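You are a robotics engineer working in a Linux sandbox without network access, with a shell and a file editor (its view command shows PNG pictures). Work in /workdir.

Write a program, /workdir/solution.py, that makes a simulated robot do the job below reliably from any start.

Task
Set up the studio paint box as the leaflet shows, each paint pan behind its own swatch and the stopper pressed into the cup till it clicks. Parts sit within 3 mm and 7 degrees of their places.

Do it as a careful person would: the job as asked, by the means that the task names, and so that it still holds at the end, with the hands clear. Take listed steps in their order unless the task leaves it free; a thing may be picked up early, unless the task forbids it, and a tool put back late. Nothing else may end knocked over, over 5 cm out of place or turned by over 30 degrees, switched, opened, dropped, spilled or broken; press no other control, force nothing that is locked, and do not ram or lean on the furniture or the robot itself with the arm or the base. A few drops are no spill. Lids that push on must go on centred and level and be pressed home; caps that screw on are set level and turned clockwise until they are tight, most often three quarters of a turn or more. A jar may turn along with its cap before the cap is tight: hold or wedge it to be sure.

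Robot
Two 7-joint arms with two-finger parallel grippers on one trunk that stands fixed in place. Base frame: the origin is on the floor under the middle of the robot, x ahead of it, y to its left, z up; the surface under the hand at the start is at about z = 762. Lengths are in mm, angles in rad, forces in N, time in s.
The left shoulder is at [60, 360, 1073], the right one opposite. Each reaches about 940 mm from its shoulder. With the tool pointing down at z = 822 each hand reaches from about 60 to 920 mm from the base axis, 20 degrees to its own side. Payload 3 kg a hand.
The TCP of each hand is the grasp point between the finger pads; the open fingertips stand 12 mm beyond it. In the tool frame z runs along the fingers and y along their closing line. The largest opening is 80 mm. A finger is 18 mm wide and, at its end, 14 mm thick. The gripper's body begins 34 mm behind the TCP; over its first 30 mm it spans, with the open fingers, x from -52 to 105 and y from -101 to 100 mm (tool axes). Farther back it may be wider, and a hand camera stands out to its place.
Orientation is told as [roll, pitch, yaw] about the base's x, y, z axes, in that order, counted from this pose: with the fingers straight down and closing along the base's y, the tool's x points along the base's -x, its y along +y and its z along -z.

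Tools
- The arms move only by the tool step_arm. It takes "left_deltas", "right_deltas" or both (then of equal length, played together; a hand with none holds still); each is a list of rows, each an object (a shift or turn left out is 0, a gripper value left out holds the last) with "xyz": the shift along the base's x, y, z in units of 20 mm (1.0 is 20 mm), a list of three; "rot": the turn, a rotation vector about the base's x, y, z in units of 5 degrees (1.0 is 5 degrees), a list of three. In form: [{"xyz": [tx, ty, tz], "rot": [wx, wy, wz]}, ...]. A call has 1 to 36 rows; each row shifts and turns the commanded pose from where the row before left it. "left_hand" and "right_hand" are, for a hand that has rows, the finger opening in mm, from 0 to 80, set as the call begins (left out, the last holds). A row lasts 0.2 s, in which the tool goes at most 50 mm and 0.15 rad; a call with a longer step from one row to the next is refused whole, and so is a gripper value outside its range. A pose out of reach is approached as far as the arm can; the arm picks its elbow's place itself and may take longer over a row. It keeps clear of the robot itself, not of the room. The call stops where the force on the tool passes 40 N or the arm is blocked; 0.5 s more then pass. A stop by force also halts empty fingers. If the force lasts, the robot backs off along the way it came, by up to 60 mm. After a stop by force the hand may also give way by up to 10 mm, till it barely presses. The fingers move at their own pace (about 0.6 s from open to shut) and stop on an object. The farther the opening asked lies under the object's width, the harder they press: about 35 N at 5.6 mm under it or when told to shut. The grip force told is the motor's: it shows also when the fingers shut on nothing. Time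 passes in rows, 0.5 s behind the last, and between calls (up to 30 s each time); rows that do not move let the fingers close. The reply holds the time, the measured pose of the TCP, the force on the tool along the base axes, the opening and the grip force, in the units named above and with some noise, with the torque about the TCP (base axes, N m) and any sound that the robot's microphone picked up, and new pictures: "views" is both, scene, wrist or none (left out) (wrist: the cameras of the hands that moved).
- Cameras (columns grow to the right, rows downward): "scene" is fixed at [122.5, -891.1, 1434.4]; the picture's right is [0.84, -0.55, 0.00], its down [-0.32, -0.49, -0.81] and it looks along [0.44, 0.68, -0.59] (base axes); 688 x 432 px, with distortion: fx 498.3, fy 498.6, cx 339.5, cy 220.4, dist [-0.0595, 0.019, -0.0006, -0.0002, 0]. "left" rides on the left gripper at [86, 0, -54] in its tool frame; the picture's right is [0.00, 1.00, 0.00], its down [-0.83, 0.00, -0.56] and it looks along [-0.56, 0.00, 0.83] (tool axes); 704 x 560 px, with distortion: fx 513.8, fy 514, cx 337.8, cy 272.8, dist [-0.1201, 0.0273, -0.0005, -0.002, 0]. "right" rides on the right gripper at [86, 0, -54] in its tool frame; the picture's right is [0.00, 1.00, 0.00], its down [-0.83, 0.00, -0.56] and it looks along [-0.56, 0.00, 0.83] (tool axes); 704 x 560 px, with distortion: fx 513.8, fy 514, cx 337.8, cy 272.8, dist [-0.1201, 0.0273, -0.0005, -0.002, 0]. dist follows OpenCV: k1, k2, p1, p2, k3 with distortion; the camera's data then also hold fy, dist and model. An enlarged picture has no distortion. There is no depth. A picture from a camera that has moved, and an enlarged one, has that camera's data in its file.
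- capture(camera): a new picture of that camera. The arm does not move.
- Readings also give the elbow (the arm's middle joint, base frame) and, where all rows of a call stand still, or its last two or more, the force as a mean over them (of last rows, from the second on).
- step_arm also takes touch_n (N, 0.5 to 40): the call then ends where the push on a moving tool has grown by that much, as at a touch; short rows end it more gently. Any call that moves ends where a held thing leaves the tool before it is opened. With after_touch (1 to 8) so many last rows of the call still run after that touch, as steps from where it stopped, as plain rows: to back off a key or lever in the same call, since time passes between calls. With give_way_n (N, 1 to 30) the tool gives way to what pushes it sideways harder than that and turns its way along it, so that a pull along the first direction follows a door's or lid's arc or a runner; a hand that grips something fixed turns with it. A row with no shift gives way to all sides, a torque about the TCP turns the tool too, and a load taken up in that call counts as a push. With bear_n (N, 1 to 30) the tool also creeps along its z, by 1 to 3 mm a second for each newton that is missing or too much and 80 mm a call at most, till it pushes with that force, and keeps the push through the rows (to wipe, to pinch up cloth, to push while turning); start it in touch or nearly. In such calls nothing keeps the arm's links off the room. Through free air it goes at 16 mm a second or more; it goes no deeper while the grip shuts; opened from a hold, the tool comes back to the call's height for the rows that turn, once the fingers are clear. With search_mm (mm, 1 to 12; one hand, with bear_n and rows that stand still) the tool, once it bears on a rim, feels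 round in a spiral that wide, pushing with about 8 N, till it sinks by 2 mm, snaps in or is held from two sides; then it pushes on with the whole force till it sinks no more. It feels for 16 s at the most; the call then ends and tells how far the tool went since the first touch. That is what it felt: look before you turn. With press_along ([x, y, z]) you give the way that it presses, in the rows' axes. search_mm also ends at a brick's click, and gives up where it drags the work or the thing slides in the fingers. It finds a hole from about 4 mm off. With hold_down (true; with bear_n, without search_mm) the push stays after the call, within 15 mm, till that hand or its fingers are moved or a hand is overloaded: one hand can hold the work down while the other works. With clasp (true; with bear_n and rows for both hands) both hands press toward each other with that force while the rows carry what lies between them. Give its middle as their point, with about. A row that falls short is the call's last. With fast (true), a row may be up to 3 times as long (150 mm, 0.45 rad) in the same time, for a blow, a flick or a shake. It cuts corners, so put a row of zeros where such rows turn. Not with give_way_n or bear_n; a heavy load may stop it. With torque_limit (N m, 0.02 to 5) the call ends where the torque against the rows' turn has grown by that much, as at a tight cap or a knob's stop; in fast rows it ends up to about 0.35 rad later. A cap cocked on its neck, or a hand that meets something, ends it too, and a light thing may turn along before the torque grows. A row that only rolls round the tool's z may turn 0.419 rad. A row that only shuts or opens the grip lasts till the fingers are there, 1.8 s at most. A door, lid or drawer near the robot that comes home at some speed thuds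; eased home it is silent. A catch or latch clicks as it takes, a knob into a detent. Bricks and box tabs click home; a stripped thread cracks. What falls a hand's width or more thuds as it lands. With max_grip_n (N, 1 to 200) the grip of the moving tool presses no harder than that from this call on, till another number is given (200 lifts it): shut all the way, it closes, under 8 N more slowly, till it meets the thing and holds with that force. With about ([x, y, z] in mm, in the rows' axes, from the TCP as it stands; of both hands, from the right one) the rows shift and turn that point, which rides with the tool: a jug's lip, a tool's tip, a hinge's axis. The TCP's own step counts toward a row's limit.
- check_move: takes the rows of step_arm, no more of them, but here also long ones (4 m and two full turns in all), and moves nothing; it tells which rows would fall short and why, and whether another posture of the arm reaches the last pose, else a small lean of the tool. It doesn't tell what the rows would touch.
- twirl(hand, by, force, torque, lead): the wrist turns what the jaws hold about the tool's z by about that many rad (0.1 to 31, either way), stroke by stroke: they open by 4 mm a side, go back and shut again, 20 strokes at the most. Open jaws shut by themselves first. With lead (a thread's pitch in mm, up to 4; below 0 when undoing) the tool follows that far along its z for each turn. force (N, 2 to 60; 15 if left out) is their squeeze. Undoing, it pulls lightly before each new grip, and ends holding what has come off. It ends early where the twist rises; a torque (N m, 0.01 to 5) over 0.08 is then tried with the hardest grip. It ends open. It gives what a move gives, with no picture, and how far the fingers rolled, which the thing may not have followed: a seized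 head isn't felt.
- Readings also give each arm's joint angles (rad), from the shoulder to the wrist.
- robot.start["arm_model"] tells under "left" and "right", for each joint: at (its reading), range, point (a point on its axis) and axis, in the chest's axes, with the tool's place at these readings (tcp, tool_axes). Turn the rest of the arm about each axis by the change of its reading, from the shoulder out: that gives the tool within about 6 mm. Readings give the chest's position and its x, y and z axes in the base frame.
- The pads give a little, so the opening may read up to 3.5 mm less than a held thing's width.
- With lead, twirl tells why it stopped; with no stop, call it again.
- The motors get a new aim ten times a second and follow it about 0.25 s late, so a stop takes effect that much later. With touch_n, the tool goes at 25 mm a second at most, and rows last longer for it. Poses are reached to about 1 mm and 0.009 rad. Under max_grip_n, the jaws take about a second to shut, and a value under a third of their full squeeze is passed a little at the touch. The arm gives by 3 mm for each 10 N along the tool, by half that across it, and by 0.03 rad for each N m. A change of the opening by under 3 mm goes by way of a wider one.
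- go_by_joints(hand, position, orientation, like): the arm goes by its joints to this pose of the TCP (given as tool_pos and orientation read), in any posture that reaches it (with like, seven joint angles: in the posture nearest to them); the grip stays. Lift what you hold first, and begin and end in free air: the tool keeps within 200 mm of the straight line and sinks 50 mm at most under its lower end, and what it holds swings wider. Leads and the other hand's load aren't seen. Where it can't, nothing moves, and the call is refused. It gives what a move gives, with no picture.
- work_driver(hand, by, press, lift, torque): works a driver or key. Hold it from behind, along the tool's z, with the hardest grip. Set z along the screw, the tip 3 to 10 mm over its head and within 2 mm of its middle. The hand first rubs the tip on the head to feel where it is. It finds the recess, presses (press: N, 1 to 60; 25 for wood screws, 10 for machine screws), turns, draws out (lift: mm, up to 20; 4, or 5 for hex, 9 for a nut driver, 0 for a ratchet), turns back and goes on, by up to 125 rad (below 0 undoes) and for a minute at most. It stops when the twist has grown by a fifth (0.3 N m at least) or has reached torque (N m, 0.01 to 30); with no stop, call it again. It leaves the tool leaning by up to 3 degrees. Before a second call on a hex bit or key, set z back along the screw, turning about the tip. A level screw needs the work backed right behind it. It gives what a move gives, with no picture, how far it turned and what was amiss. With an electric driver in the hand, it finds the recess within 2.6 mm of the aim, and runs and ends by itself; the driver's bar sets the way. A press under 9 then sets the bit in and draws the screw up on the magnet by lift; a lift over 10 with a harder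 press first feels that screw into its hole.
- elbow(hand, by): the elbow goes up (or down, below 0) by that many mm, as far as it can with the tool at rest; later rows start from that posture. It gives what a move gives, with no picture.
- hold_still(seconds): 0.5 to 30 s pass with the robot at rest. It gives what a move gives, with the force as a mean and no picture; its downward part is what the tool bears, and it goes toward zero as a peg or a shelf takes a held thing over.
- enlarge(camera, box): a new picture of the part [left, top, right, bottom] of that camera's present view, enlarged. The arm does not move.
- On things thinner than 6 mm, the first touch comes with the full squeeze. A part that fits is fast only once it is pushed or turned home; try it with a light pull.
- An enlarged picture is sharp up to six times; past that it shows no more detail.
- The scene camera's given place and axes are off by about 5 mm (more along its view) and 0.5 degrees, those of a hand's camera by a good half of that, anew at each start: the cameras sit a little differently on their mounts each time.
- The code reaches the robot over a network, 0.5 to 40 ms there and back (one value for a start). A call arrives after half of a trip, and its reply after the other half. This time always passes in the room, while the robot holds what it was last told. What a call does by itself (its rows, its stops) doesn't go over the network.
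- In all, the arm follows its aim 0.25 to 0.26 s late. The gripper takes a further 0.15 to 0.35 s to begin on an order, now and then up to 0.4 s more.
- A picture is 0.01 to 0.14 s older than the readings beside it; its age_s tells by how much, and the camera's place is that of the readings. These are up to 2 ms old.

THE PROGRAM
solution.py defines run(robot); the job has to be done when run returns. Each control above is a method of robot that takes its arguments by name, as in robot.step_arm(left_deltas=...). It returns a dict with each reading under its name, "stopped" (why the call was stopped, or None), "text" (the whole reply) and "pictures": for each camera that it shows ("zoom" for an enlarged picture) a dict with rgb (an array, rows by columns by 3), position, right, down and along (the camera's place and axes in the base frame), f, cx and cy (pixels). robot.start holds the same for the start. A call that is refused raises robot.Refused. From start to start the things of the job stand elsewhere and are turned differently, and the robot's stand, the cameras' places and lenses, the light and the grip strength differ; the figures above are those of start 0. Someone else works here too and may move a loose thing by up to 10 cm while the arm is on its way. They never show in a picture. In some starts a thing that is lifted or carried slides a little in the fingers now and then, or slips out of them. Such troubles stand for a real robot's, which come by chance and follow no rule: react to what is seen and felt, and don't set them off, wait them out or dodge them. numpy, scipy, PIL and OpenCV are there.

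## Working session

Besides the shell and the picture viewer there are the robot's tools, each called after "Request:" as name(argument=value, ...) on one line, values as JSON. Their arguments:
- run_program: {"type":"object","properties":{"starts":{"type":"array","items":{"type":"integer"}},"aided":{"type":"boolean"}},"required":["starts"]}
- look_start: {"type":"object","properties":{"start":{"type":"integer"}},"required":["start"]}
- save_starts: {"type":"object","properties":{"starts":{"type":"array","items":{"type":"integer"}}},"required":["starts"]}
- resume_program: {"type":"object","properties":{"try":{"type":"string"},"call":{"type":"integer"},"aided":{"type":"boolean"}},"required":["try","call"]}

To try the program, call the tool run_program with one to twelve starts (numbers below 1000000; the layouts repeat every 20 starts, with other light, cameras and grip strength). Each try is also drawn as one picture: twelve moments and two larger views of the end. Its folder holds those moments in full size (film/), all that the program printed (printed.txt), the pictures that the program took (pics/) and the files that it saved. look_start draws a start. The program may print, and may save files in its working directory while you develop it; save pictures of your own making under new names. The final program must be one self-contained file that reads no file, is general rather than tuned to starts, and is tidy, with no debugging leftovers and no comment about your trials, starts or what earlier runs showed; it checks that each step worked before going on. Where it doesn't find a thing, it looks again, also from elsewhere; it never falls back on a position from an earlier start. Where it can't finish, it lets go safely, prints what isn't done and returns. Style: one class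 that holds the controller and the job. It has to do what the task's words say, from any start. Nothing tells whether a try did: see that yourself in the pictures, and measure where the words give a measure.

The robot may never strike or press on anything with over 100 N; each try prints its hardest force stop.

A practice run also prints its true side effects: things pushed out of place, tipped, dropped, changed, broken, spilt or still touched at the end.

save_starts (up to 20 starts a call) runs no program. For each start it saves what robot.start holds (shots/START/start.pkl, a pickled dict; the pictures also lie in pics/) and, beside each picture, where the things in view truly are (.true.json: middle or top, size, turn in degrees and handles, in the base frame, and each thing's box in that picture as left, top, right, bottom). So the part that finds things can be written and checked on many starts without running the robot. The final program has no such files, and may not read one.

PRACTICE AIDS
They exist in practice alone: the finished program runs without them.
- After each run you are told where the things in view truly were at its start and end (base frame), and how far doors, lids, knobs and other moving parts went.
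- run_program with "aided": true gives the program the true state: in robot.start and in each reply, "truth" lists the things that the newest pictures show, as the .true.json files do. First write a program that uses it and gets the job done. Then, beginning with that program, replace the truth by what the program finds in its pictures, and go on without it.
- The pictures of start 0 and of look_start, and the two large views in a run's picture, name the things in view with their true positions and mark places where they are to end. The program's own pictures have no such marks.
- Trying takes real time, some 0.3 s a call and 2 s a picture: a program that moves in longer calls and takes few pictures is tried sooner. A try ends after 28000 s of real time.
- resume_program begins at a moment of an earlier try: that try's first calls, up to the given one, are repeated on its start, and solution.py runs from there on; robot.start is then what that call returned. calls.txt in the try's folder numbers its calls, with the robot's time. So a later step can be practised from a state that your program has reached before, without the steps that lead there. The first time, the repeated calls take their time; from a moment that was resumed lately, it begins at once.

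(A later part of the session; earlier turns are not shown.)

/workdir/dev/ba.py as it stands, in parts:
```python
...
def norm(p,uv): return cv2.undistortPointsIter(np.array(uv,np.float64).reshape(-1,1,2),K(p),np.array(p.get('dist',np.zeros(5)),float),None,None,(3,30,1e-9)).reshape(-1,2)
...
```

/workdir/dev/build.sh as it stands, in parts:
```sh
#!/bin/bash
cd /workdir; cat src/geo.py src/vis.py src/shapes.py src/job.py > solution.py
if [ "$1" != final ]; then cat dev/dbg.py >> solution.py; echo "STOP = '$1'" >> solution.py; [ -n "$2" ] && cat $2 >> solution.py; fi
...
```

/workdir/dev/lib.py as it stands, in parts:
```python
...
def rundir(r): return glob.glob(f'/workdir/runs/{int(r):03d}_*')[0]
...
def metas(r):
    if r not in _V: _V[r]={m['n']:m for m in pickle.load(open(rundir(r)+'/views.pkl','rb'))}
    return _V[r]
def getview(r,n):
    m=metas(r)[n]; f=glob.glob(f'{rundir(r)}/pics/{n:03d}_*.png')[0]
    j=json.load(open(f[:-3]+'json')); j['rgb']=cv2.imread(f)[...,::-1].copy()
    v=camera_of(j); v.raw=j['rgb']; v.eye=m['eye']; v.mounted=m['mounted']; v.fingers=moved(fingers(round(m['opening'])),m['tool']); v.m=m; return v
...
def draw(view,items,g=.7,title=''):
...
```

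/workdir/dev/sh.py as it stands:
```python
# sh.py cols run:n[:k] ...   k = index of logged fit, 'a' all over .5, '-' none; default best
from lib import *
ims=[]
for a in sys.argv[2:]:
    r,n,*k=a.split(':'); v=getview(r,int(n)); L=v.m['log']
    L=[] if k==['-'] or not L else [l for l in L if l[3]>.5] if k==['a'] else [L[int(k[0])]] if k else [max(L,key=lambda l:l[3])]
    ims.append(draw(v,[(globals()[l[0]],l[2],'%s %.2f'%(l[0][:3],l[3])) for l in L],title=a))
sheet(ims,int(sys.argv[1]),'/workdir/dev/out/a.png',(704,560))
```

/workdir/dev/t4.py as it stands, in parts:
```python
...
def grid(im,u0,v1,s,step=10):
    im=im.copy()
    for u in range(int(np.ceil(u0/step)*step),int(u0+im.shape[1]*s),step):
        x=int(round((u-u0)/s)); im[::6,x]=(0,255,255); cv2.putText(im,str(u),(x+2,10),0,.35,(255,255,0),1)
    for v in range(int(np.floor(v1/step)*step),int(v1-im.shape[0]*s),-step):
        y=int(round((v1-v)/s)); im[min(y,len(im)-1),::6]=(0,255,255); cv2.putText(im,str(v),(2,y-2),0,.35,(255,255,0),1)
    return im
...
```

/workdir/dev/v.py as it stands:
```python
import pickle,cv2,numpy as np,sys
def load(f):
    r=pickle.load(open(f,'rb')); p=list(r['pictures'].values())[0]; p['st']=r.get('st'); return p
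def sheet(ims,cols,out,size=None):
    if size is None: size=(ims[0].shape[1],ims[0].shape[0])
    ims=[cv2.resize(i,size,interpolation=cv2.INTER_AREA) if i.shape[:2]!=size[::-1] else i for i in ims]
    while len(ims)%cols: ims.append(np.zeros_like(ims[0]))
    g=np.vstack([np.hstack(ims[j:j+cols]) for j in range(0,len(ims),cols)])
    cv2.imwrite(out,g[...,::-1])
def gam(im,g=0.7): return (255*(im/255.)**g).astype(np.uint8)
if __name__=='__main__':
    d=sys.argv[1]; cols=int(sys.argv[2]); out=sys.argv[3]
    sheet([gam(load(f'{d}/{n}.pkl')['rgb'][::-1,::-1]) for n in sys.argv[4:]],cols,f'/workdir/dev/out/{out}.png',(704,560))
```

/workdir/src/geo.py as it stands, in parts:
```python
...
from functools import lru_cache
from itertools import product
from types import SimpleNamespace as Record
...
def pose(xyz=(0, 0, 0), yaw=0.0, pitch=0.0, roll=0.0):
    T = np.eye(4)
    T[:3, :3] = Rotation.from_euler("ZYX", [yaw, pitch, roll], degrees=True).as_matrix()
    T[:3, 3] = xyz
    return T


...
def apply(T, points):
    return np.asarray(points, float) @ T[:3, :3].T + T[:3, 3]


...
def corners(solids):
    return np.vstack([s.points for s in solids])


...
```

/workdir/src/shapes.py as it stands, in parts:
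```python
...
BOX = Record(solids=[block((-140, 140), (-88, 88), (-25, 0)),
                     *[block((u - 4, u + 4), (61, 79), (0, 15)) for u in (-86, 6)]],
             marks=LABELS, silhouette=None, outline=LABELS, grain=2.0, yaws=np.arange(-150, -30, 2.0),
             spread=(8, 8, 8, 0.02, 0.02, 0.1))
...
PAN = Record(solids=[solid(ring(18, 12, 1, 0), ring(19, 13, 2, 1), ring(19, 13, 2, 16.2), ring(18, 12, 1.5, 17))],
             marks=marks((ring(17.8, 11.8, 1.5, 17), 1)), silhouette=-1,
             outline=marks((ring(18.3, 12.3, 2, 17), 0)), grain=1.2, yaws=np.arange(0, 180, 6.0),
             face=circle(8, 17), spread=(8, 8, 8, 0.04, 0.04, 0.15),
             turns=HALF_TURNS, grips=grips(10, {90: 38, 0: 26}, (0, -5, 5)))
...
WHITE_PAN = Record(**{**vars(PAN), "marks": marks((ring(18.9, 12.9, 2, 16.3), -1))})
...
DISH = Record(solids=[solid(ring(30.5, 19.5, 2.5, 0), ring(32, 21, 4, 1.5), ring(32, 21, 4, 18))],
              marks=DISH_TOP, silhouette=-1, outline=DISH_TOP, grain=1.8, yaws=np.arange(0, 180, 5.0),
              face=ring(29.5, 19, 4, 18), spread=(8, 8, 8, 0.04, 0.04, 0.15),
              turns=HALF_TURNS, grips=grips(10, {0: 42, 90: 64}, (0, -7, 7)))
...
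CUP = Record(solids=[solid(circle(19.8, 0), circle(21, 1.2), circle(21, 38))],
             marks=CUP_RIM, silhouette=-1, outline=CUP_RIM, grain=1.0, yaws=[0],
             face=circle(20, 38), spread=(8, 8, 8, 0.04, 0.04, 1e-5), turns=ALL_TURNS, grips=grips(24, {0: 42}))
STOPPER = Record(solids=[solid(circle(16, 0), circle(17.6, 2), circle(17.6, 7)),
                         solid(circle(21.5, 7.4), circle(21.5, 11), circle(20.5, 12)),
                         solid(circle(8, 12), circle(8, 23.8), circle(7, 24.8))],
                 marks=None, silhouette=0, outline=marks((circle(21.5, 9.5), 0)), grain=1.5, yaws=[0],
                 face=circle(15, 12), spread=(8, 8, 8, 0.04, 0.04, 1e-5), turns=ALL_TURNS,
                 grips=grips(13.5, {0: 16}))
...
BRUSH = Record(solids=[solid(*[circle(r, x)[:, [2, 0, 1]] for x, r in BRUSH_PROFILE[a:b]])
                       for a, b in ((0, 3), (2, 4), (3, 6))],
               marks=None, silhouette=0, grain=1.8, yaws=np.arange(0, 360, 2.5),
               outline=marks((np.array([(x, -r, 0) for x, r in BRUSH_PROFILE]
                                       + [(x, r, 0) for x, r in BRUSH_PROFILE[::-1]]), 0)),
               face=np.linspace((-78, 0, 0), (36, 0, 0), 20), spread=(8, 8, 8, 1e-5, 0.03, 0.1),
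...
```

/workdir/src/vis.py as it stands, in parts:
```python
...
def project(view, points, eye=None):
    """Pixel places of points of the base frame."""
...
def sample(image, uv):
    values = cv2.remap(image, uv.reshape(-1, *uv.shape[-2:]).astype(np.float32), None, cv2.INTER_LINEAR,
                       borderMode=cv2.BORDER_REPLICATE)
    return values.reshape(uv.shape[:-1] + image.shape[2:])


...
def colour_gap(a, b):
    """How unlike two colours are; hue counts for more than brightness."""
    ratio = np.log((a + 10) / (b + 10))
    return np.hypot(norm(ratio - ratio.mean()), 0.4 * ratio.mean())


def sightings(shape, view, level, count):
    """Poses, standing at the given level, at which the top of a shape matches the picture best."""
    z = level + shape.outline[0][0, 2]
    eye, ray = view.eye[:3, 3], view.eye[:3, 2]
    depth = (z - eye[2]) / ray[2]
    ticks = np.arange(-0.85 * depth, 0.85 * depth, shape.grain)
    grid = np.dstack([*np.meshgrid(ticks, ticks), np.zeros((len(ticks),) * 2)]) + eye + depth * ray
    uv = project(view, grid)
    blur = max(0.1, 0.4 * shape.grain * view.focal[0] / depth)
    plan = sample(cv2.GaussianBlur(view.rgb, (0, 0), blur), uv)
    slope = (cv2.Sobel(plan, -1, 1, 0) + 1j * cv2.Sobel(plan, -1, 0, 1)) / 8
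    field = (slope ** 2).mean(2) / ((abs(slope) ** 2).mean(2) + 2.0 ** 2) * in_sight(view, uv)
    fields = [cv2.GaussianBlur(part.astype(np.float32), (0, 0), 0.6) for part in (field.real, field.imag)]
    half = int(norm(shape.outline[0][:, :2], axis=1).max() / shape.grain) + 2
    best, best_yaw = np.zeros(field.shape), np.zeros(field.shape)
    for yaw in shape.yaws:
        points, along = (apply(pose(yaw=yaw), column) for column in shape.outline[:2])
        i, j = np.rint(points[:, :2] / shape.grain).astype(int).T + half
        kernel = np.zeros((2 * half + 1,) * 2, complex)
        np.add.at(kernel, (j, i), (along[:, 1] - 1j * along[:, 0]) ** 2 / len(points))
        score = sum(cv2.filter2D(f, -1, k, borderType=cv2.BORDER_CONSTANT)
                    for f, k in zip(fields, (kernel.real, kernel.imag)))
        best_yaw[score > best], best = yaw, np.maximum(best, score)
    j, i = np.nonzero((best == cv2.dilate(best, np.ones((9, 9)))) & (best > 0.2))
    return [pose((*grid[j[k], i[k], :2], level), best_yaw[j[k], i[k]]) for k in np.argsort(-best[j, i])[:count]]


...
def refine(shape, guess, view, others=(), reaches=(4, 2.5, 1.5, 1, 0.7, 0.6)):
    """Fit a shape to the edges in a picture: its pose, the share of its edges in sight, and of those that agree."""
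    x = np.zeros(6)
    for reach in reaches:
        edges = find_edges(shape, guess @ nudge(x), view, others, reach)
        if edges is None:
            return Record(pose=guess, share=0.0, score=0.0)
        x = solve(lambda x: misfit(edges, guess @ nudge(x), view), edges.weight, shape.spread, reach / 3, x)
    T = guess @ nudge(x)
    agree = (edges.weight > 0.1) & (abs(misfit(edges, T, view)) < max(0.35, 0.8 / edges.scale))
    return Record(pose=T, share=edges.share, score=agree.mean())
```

View /workdir/runs/006_start0/film.png

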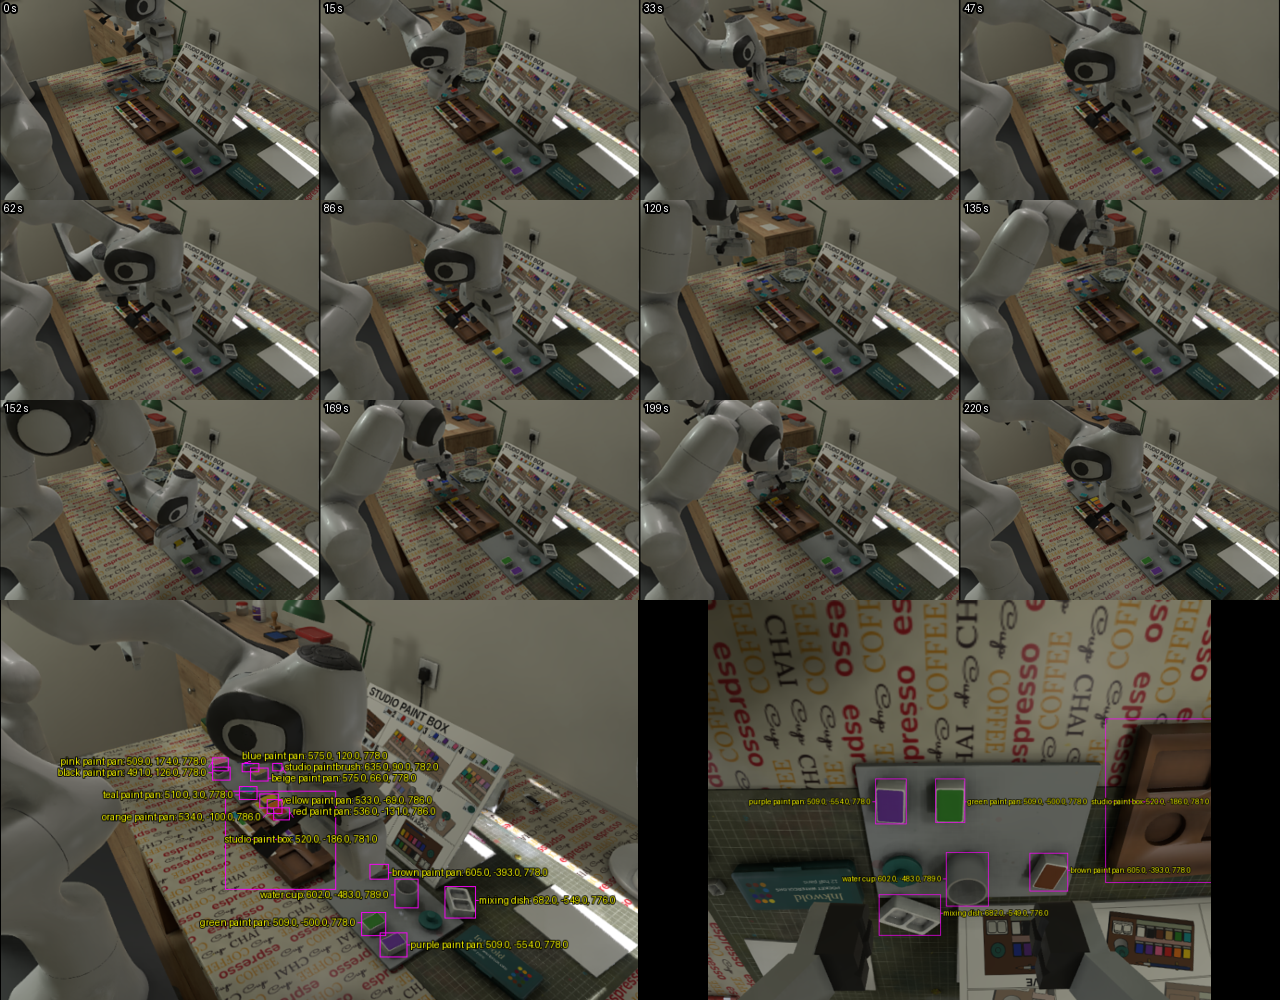

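```bash
cd /workdir; python3 - <<'E'
s=open('dev/lib.py').read()
s=s.replace("""m=metas(r)[n]; f=glob.glob(f'{rundir(r)}/pics/{n:03d}_*.png')[0]""","""m=metas(r)[n]; F=sorted((f for f in glob.glob(f'{rundir(r)}/pics/*.png') if int(f.split('/')[-1].split('_')[0])>0),key=lambda f:int(f.split('/')[-1].split('_')[0])); f=F[list(metas(r)).index(n)]""")
open('dev/lib.py','w').write(s)
E
ls runs/006_start0/pics/*.png | wc -l; cd dev; python3 -c "
from lib import *
print(len(metas(6)))"; python3 sh.py 3 6:36:a 6:47:a 6:93:0 6:65 6:54 6:28
```

```text
53
50
```

View /workdir/dev/out/a.png

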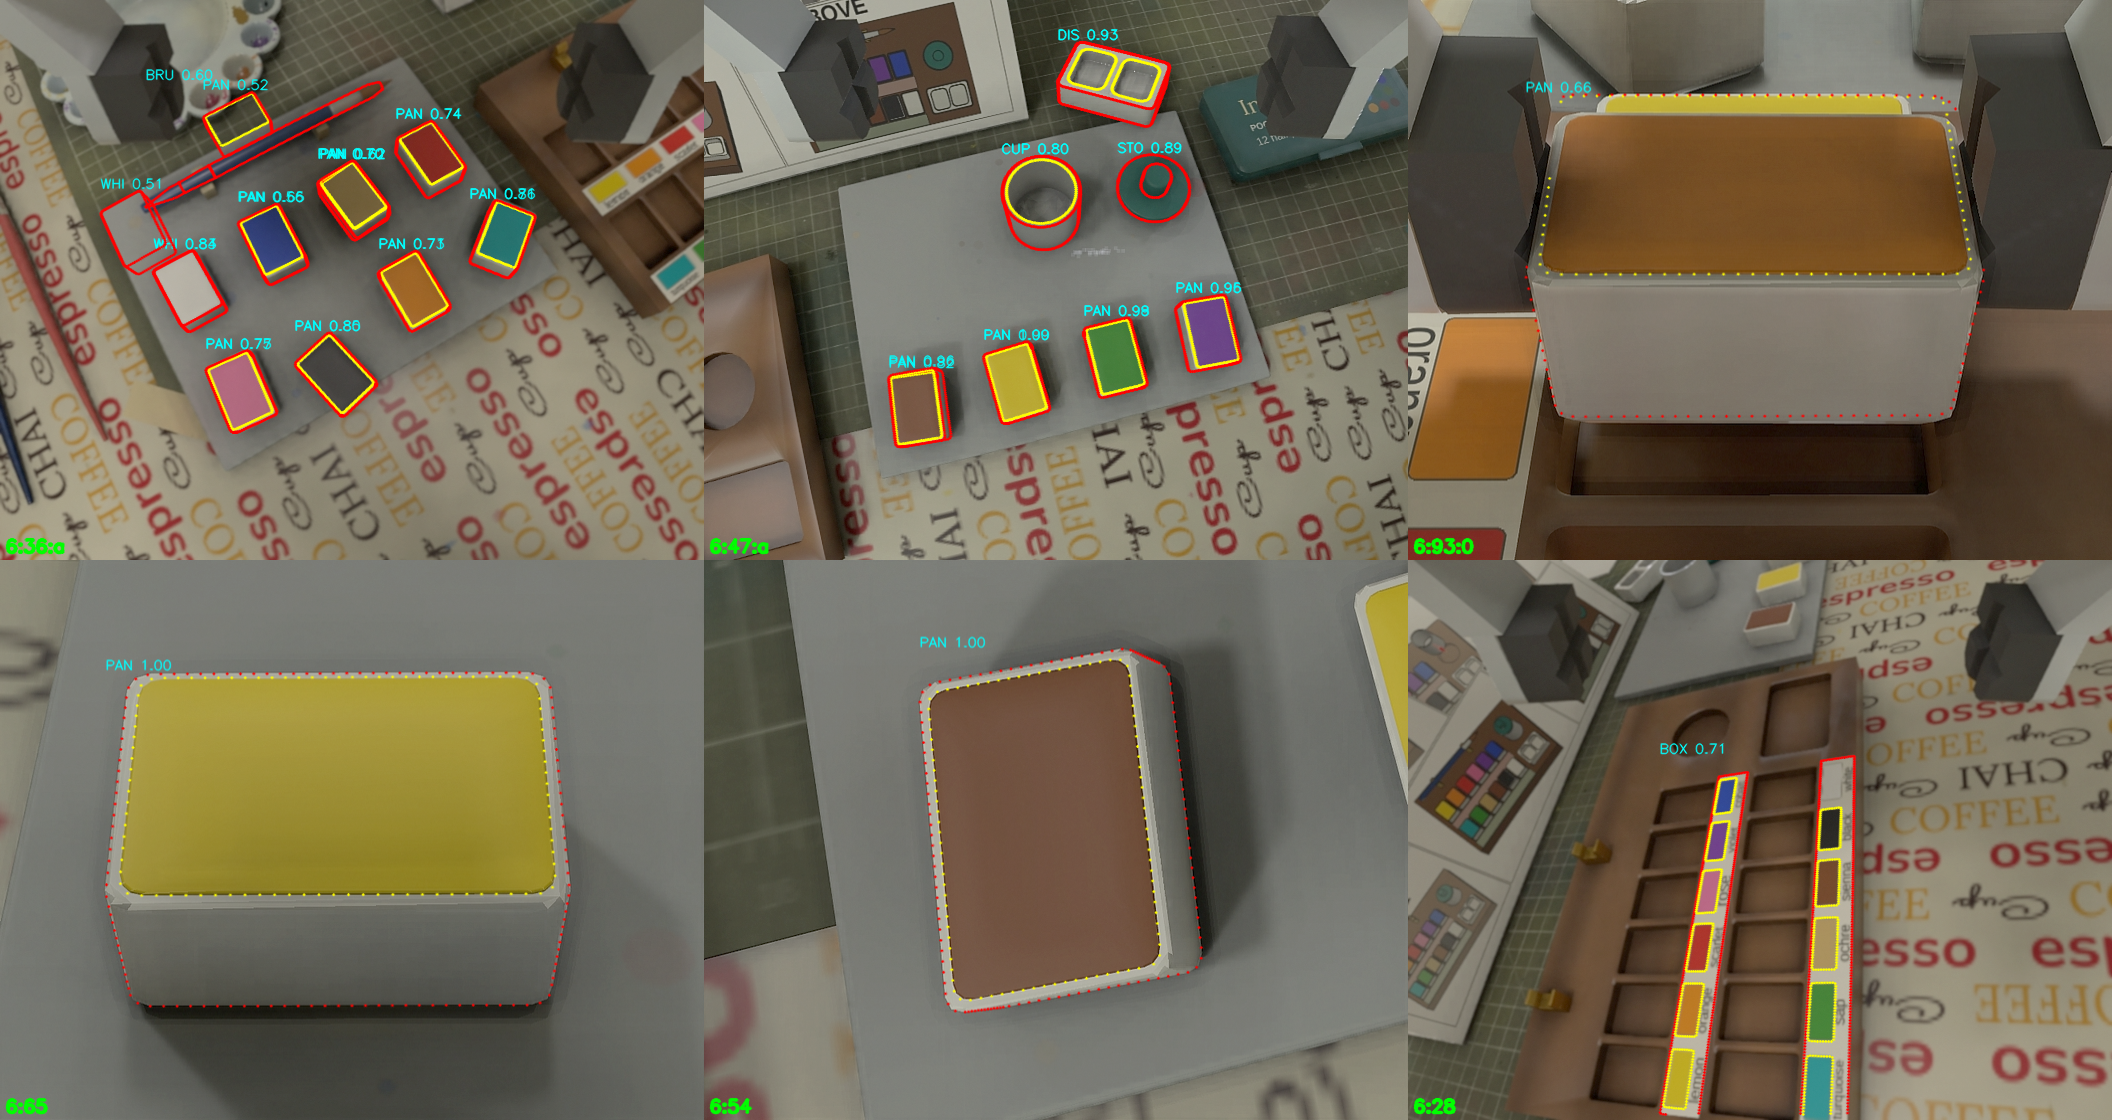

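```bash
cd /workdir; python3 - <<'E'
import re
def sub(f,a,b,n=1):
    s=open(f).read(); assert s.count(a)>=1,(f,a); open(f,'w').write(s.replace(a,b) if n==0 else s.replace(a,b,n))
V='src/vis.py';S='src/shapes.py';J='src/job.py'
sub(V,'''    ratio = np.log((a + 10) / (b + 10))
    return np.hypot(norm(ratio - ratio.mean()), 0.4 * ratio.mean())''','''    a, b = a + 4, b + 4
    return np.hypot(norm(a / a.max() - b / b.max()), 0.3 * np.log(a.max() / b.max()))''')
sub(V,'''    best, best_yaw = np.zeros(field.shape), np.zeros(field.shape)
    for yaw in shape.yaws:
        points, along = (apply(pose(yaw=yaw), column) for column in shape.outline[:2])
        i, j = np.rint(points[:, :2] / shape.grain).astype(int).T + half
        kernel = np.zeros((2 * half + 1,) * 2, complex)
        np.add.at(kernel, (j, i), (along[:, 1] - 1j * along[:, 0]) ** 2 / len(points))
        score = sum(cv2.filter2D(f, -1, k, borderType=cv2.BORDER_CONSTANT)
                    for f, k in zip(fields, (kernel.real, kernel.imag)))
        best_yaw[score > best], best = yaw, np.maximum(best, score)
    j, i = np.nonzero((best == cv2.dilate(best, np.ones((9, 9)))) & (best > 0.2))
    return [pose((*grid[j[k], i[k], :2], level), best_yaw[j[k], i[k]]) for k in np.argsort(-best[j, i])[:count]]
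''','''    peaks = []
    for _, sector in groupby(shape.yaws, lambda yaw: yaw // 120 if shape.headed else 0):
        best, best_yaw = np.zeros(field.shape), np.zeros(field.shape)
        for yaw in sector:
            points, along = (apply(pose(yaw=yaw), column) for column in shape.outline[:2])
            i, j = np.rint(points[:, :2] / shape.grain).astype(int).T + half
            kernel = np.zeros((2 * half + 1,) * 2, complex)
            np.add.at(kernel, (j, i), (along[:, 1] - 1j * along[:, 0]) ** 2 / len(points))
            score = sum(cv2.filter2D(f, -1, k, borderType=cv2.BORDER_CONSTANT)
                        for f, k in zip(fields, (kernel.real, kernel.imag)))
            best_yaw[score > best], best = yaw, np.maximum(best, score)
        at = (best == cv2.dilate(best, np.ones((9, 9)))) & (best > 0.2)
        peaks += zip(best[at], best_yaw[at], *grid[at][:, :2].T)
    return [pose((x, y, level), yaw) for _, yaw, x, y in sorted(peaks, reverse=True)[:count]]
''')
sub(V,"max(0.35, 0.8 / edges.scale)","max(0.35, 1.2 / edges.scale)")
sub('src/geo.py',"from itertools import product","from itertools import groupby, product")
E
grep -n "headed" src/*.py; cd dev; cat > t14.py <<'E'
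from lib import *
for s in (BOX,PAN,WHITE_PAN,DISH,CUP,STOPPER): s.headed=False
BRUSH.headed=True
for n in (36,47,62):
    v=getview(6,n)
    for name in 'PAN DISH CUP STOPPER BRUSH'.split():
        sh=globals()[name]; t=time.time()
        G=sightings(sh,v,759.5+12-corners(sh.solids)[:,2].min(),24); t1=time.time()
        F=[refine(sh,g,v) for g in G]
        print(n,name,'%.2f %.2f'%(t1-t,time.time()-t1),[(i,round(f.score,2),round(f.share,2),f.pose[:3,3].round().tolist()) for i,f in enumerate(F) if f.score>.6])
E
python3 t14.py
```

```text
src/vis.py:62:    for _, sector in groupby(shape.yaws, lambda yaw: yaw // 120 if shape.headed else 0):
36 PAN 0.78 1.13 [(1, np.float64(0.96), np.float64(1.0), [511.0, 177.0, 763.0]), (2, np.float64(0.83), np.float64(1.0), [511.0, 63.0, 765.0]), (3, np.float64(0.9), np.float64(1.0), [511.0, 0.0, 764.0]), (4, np.float64(0.76), np.float64(1.0), [575.0, 12.0, 771.0]), (5, np.float64(0.77), np.float64(1.0), [575.0, 120.0, 771.0]), (6, np.float64(0.71), np.float64(1.0), [579.0, 62.0, 763.0]), (7, np.float64(0.95), np.float64(1.0), [492.0, 126.0, 770.0])]
36 DISH 0.61 1.15 []
36 CUP 0.10 0.89 []
36 STOPPER 0.05 0.91 []
36 BRUSH 1.68 1.05 [(1, np.float64(0.68), np.float64(0.95), [647.0, 91.0, 776.0]), (2, np.float64(0.71), np.float64(0.98), [643.0, 94.0, 770.0]), (6, np.float64(0.69), np.float64(0.95), [559.0, 195.0, 826.0]), (7, np.float64(0.75), np.float64(0.95), [577.0, 195.0, 823.0]), (8, np.float64(0.69), np.float64(0.95), [605.0, 196.0, 822.0]), (9, np.float64(0.68), np.float64(0.83), [601.0, 251.0, 789.0]), (11, np.float64(0.78), np.float64(0.95), [640.0, 196.0, 821.0]), (12, np.float64(0.74), np.float64(0.95), [603.0, 194.0, 828.0]), (13, np.float64(0.78), np.float64(0.91), [666.0, 198.0, 816.0]), (15, np.float64(0.64), np.float64(0.89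), [661.0, 199.0, 814.0]), (18, np.float64(0.78), np.float64(0.92), [664.0, 198.0, 816.0]), (20, np.float64(0.78), np.float64(0.95), [608.0, 194.0, 827.0]), (21, np.float64(0.75), np.float64(0.95), [626.0, 196.0, 824.0]), (23, np.float64(0.63), np.float64(0.95), [512.0, -61.0, 769.0])]
47 PAN 0.72 0.72 [(0, np.float64(1.0), np.float64(1.0), [510.0, -446.0, 769.0]), (1, np.float64(1.0), np.float64(1.0), [510.0, -555.0, 768.0]), (2, np.float64(1.0), np.float64(1.0), [510.0, -501.0, 768.0]), (3, np.float64(0.98), np.float64(1.0), [509.0, -392.0, 769.0]), (8, np.float64(0.61), np.float64(1.0), [513.0, -595.0, 779.0]), (11, np.float64(0.69), np.float64(1.0), [576.0, -615.0, 742.0]), (13, np.float64(0.72), np.float64(1.0), [539.0, -603.0, 753.0]), (19, np.float64(0.73), np.float64(1.0), [547.0, -612.0, 747.0])]
47 DISH 0.56 1.06 [(0, np.float64(0.98), np.float64(1.0), [681.0, -550.0, 766.0])]
47 CUP 0.09 0.94 [(0, np.float64(0.83), np.float64(1.0), [603.0, -484.0, 769.0])]
47 STOPPER 0.05 0.79 [(1, np.float64(0.91), np.float64(0.64), [602.0, -551.0, 770.0]), (2, np.float64(0.62), np.float64(0.64), [607.0, -484.0, 757.0]), (13, np.float64(0.73), np.float64(0.39), [544.0, -281.0, 772.0])]
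47 BRUSH 1.64 0.99 [(0, np.float64(0.71), np.float64(0.87), [669.0, -394.0, 785.0]), (1, np.float64(0.73), np.float64(0.87), [667.0, -378.0, 787.0]), (2, np.float64(0.67), np.float64(0.88), [668.0, -393.0, 787.0]), (3, np.float64(0.75), np.float64(0.92), [521.0, -333.0, 788.0]), (4, np.float64(0.67), np.float64(0.86), [523.0, -332.0, 787.0]), (22, np.float64(0.81), np.float64(0.57), [739.0, -489.0, 789.0])]
62 PAN 0.68 1.03 [(0, np.float64(0.87), np.float64(1.0), [508.0, 176.0, 767.0]), (2, np.float64(1.0), np.float64(1.0), [575.0, 12.0, 769.0]), (3, np.float64(1.0), np.float64(1.0), [575.0, 69.0, 767.0]), (4, np.float64(0.92), np.float64(1.0), [575.0, 120.0, 769.0]), (5, np.float64(0.92), np.float64(1.0), [490.0, 127.0, 768.0]), (6, np.float64(0.99), np.float64(0.68), [507.0, 69.0, 763.0]), (9, np.float64(0.74), np.float64(1.0), [668.0, 73.0, 756.0]), (10, np.float64(0.81), np.float64(1.0), [669.0, 61.0, 752.0]), (13, np.float64(0.78), np.float64(1.0), [667.0, 47.0, 758.0]), (14, np.float64(0.65), np.float64(1.0), [665.0, 165.0, 763.0]), (15, np.float64(0.62), np.float64(1.0), [665.0, 177.0, 763.0])]
62 DISH 0.68 1.33 []
62 CUP 0.12 1.21 []
62 STOPPER 0.06 0.93 [(19, np.float64(0.71), np.float64(0.6), [732.0, 315.0, 772.0])]
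62 BRUSH 1.73 0.98 [(0, np.float64(0.69), np.float64(0.95), [641.0, 258.0, 770.0]), (1, np.float64(0.87), np.float64(0.95), [649.0, 247.0, 783.0]), (2, np.float64(0.82), np.float64(0.96), [629.0, 254.0, 774.0]), (3, np.float64(0.86), np.float64(0.95), [637.0, 94.0, 775.0]), (6, np.float64(0.61), np.float64(0.99), [621.0, 206.0, 773.0]), (7, np.float64(0.72), np.float64(1.0), [599.0, 250.0, 776.0]), (8, np.float64(0.73), np.float64(0.95), [633.0, 228.0, 743.0]), (9, np.float64(0.7), np.float64(0.95), [574.0, 217.0, 759.0]), (10, np.float64(0.81), np.float64(0.95), [603.0, 228.0, 743.0]), (11, np.float64(0.66), np.float64(0.97), [653.0, 200.0, 782.0]), (12, np.float64(0.8), np.float64(0.95), [639.0, 101.0, 770.0]), (14, np.float64(0.69), np.float64(0.95), [674.0, 200.0, 781.0]), (18, np.float64(0.68), np.float64(0.95), [570.0, 217.0, 759.0]), (20, np.float64(0.79), np.float64(0.95), [613.0, 231.0, 739.0]), (22, np.float64(0.71), np.float64(0.95), [699.0, 201.0, 779.0])]
```

```bash
cd /workdir/dev; python3 - <<'E'
from lib import *
v=getview(6,63); print(v.raw.shape)
a=draw(v,[]); b=draw(v,[(BRUSH,v.m['log'][0][2])])
v2=getview(6,62); c=draw(v2,[])
cv2.imwrite('out/a.png',np.vstack([np.hstack([a,b]),np.hstack([c,c*0])])[...,::-1])
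T=v.m['log'][0][2]
for x in range(-90,92,4): print(x, sample(v.rgb,project(v,apply(T,[(x,0,3)])))[0].round(),end='; ')
E
```

```text
(563, 704, 3)
-90 [106. 103.  88.]; -86 [27. 41. 68.]; -82 [28. 41. 67.]; -78 [30. 42. 66.]; -74 [31. 43. 67.]; -70 [30. 42. 66.]; -66 [30. 43. 67.]; -62 [28. 41. 65.]; -58 [30. 42. 66.]; -54 [32. 43. 66.]; -50 [32. 44. 66.]; -46 [35. 44. 67.]; -42 [35. 45. 67.]; -38 [36. 46. 67.]; -34 [38. 47. 67.]; -30 [39. 48. 68.]; -26 [42. 50. 69.]; -22 [43. 52. 70.]; -18 [47. 54. 71.]; -14 [49. 55. 72.]; -10 [49. 55. 72.]; -6 [51. 57. 74.]; -2 [54. 60. 74.]; 2 [55. 60. 75.]; 6 [57. 60. 74.]; 10 [58. 62. 74.]; 14 [55. 59. 71.]; 18 [55. 58. 69.]; 22 [51. 54. 65.]; 26 [45. 48. 59.]; 30 [40. 43. 54.]; 34 [38. 41. 51.]; 38 [32. 36. 47.]; 42 [101.  98.  90.]; 46 [91. 89. 80.]; 50 [86. 84. 74.]; 54 [83. 81. 72.]; 58 [83. 81. 72.]; 62 [51. 43. 31.]; 66 [46. 28. 13.]; 70 [48. 30. 14.]; 74 [46. 29. 13.]; 78 [47. 30. 14.]; 82 [44. 28. 14.]; 86 [55. 53. 44.]; 90 [55. 55. 47.]; 
```

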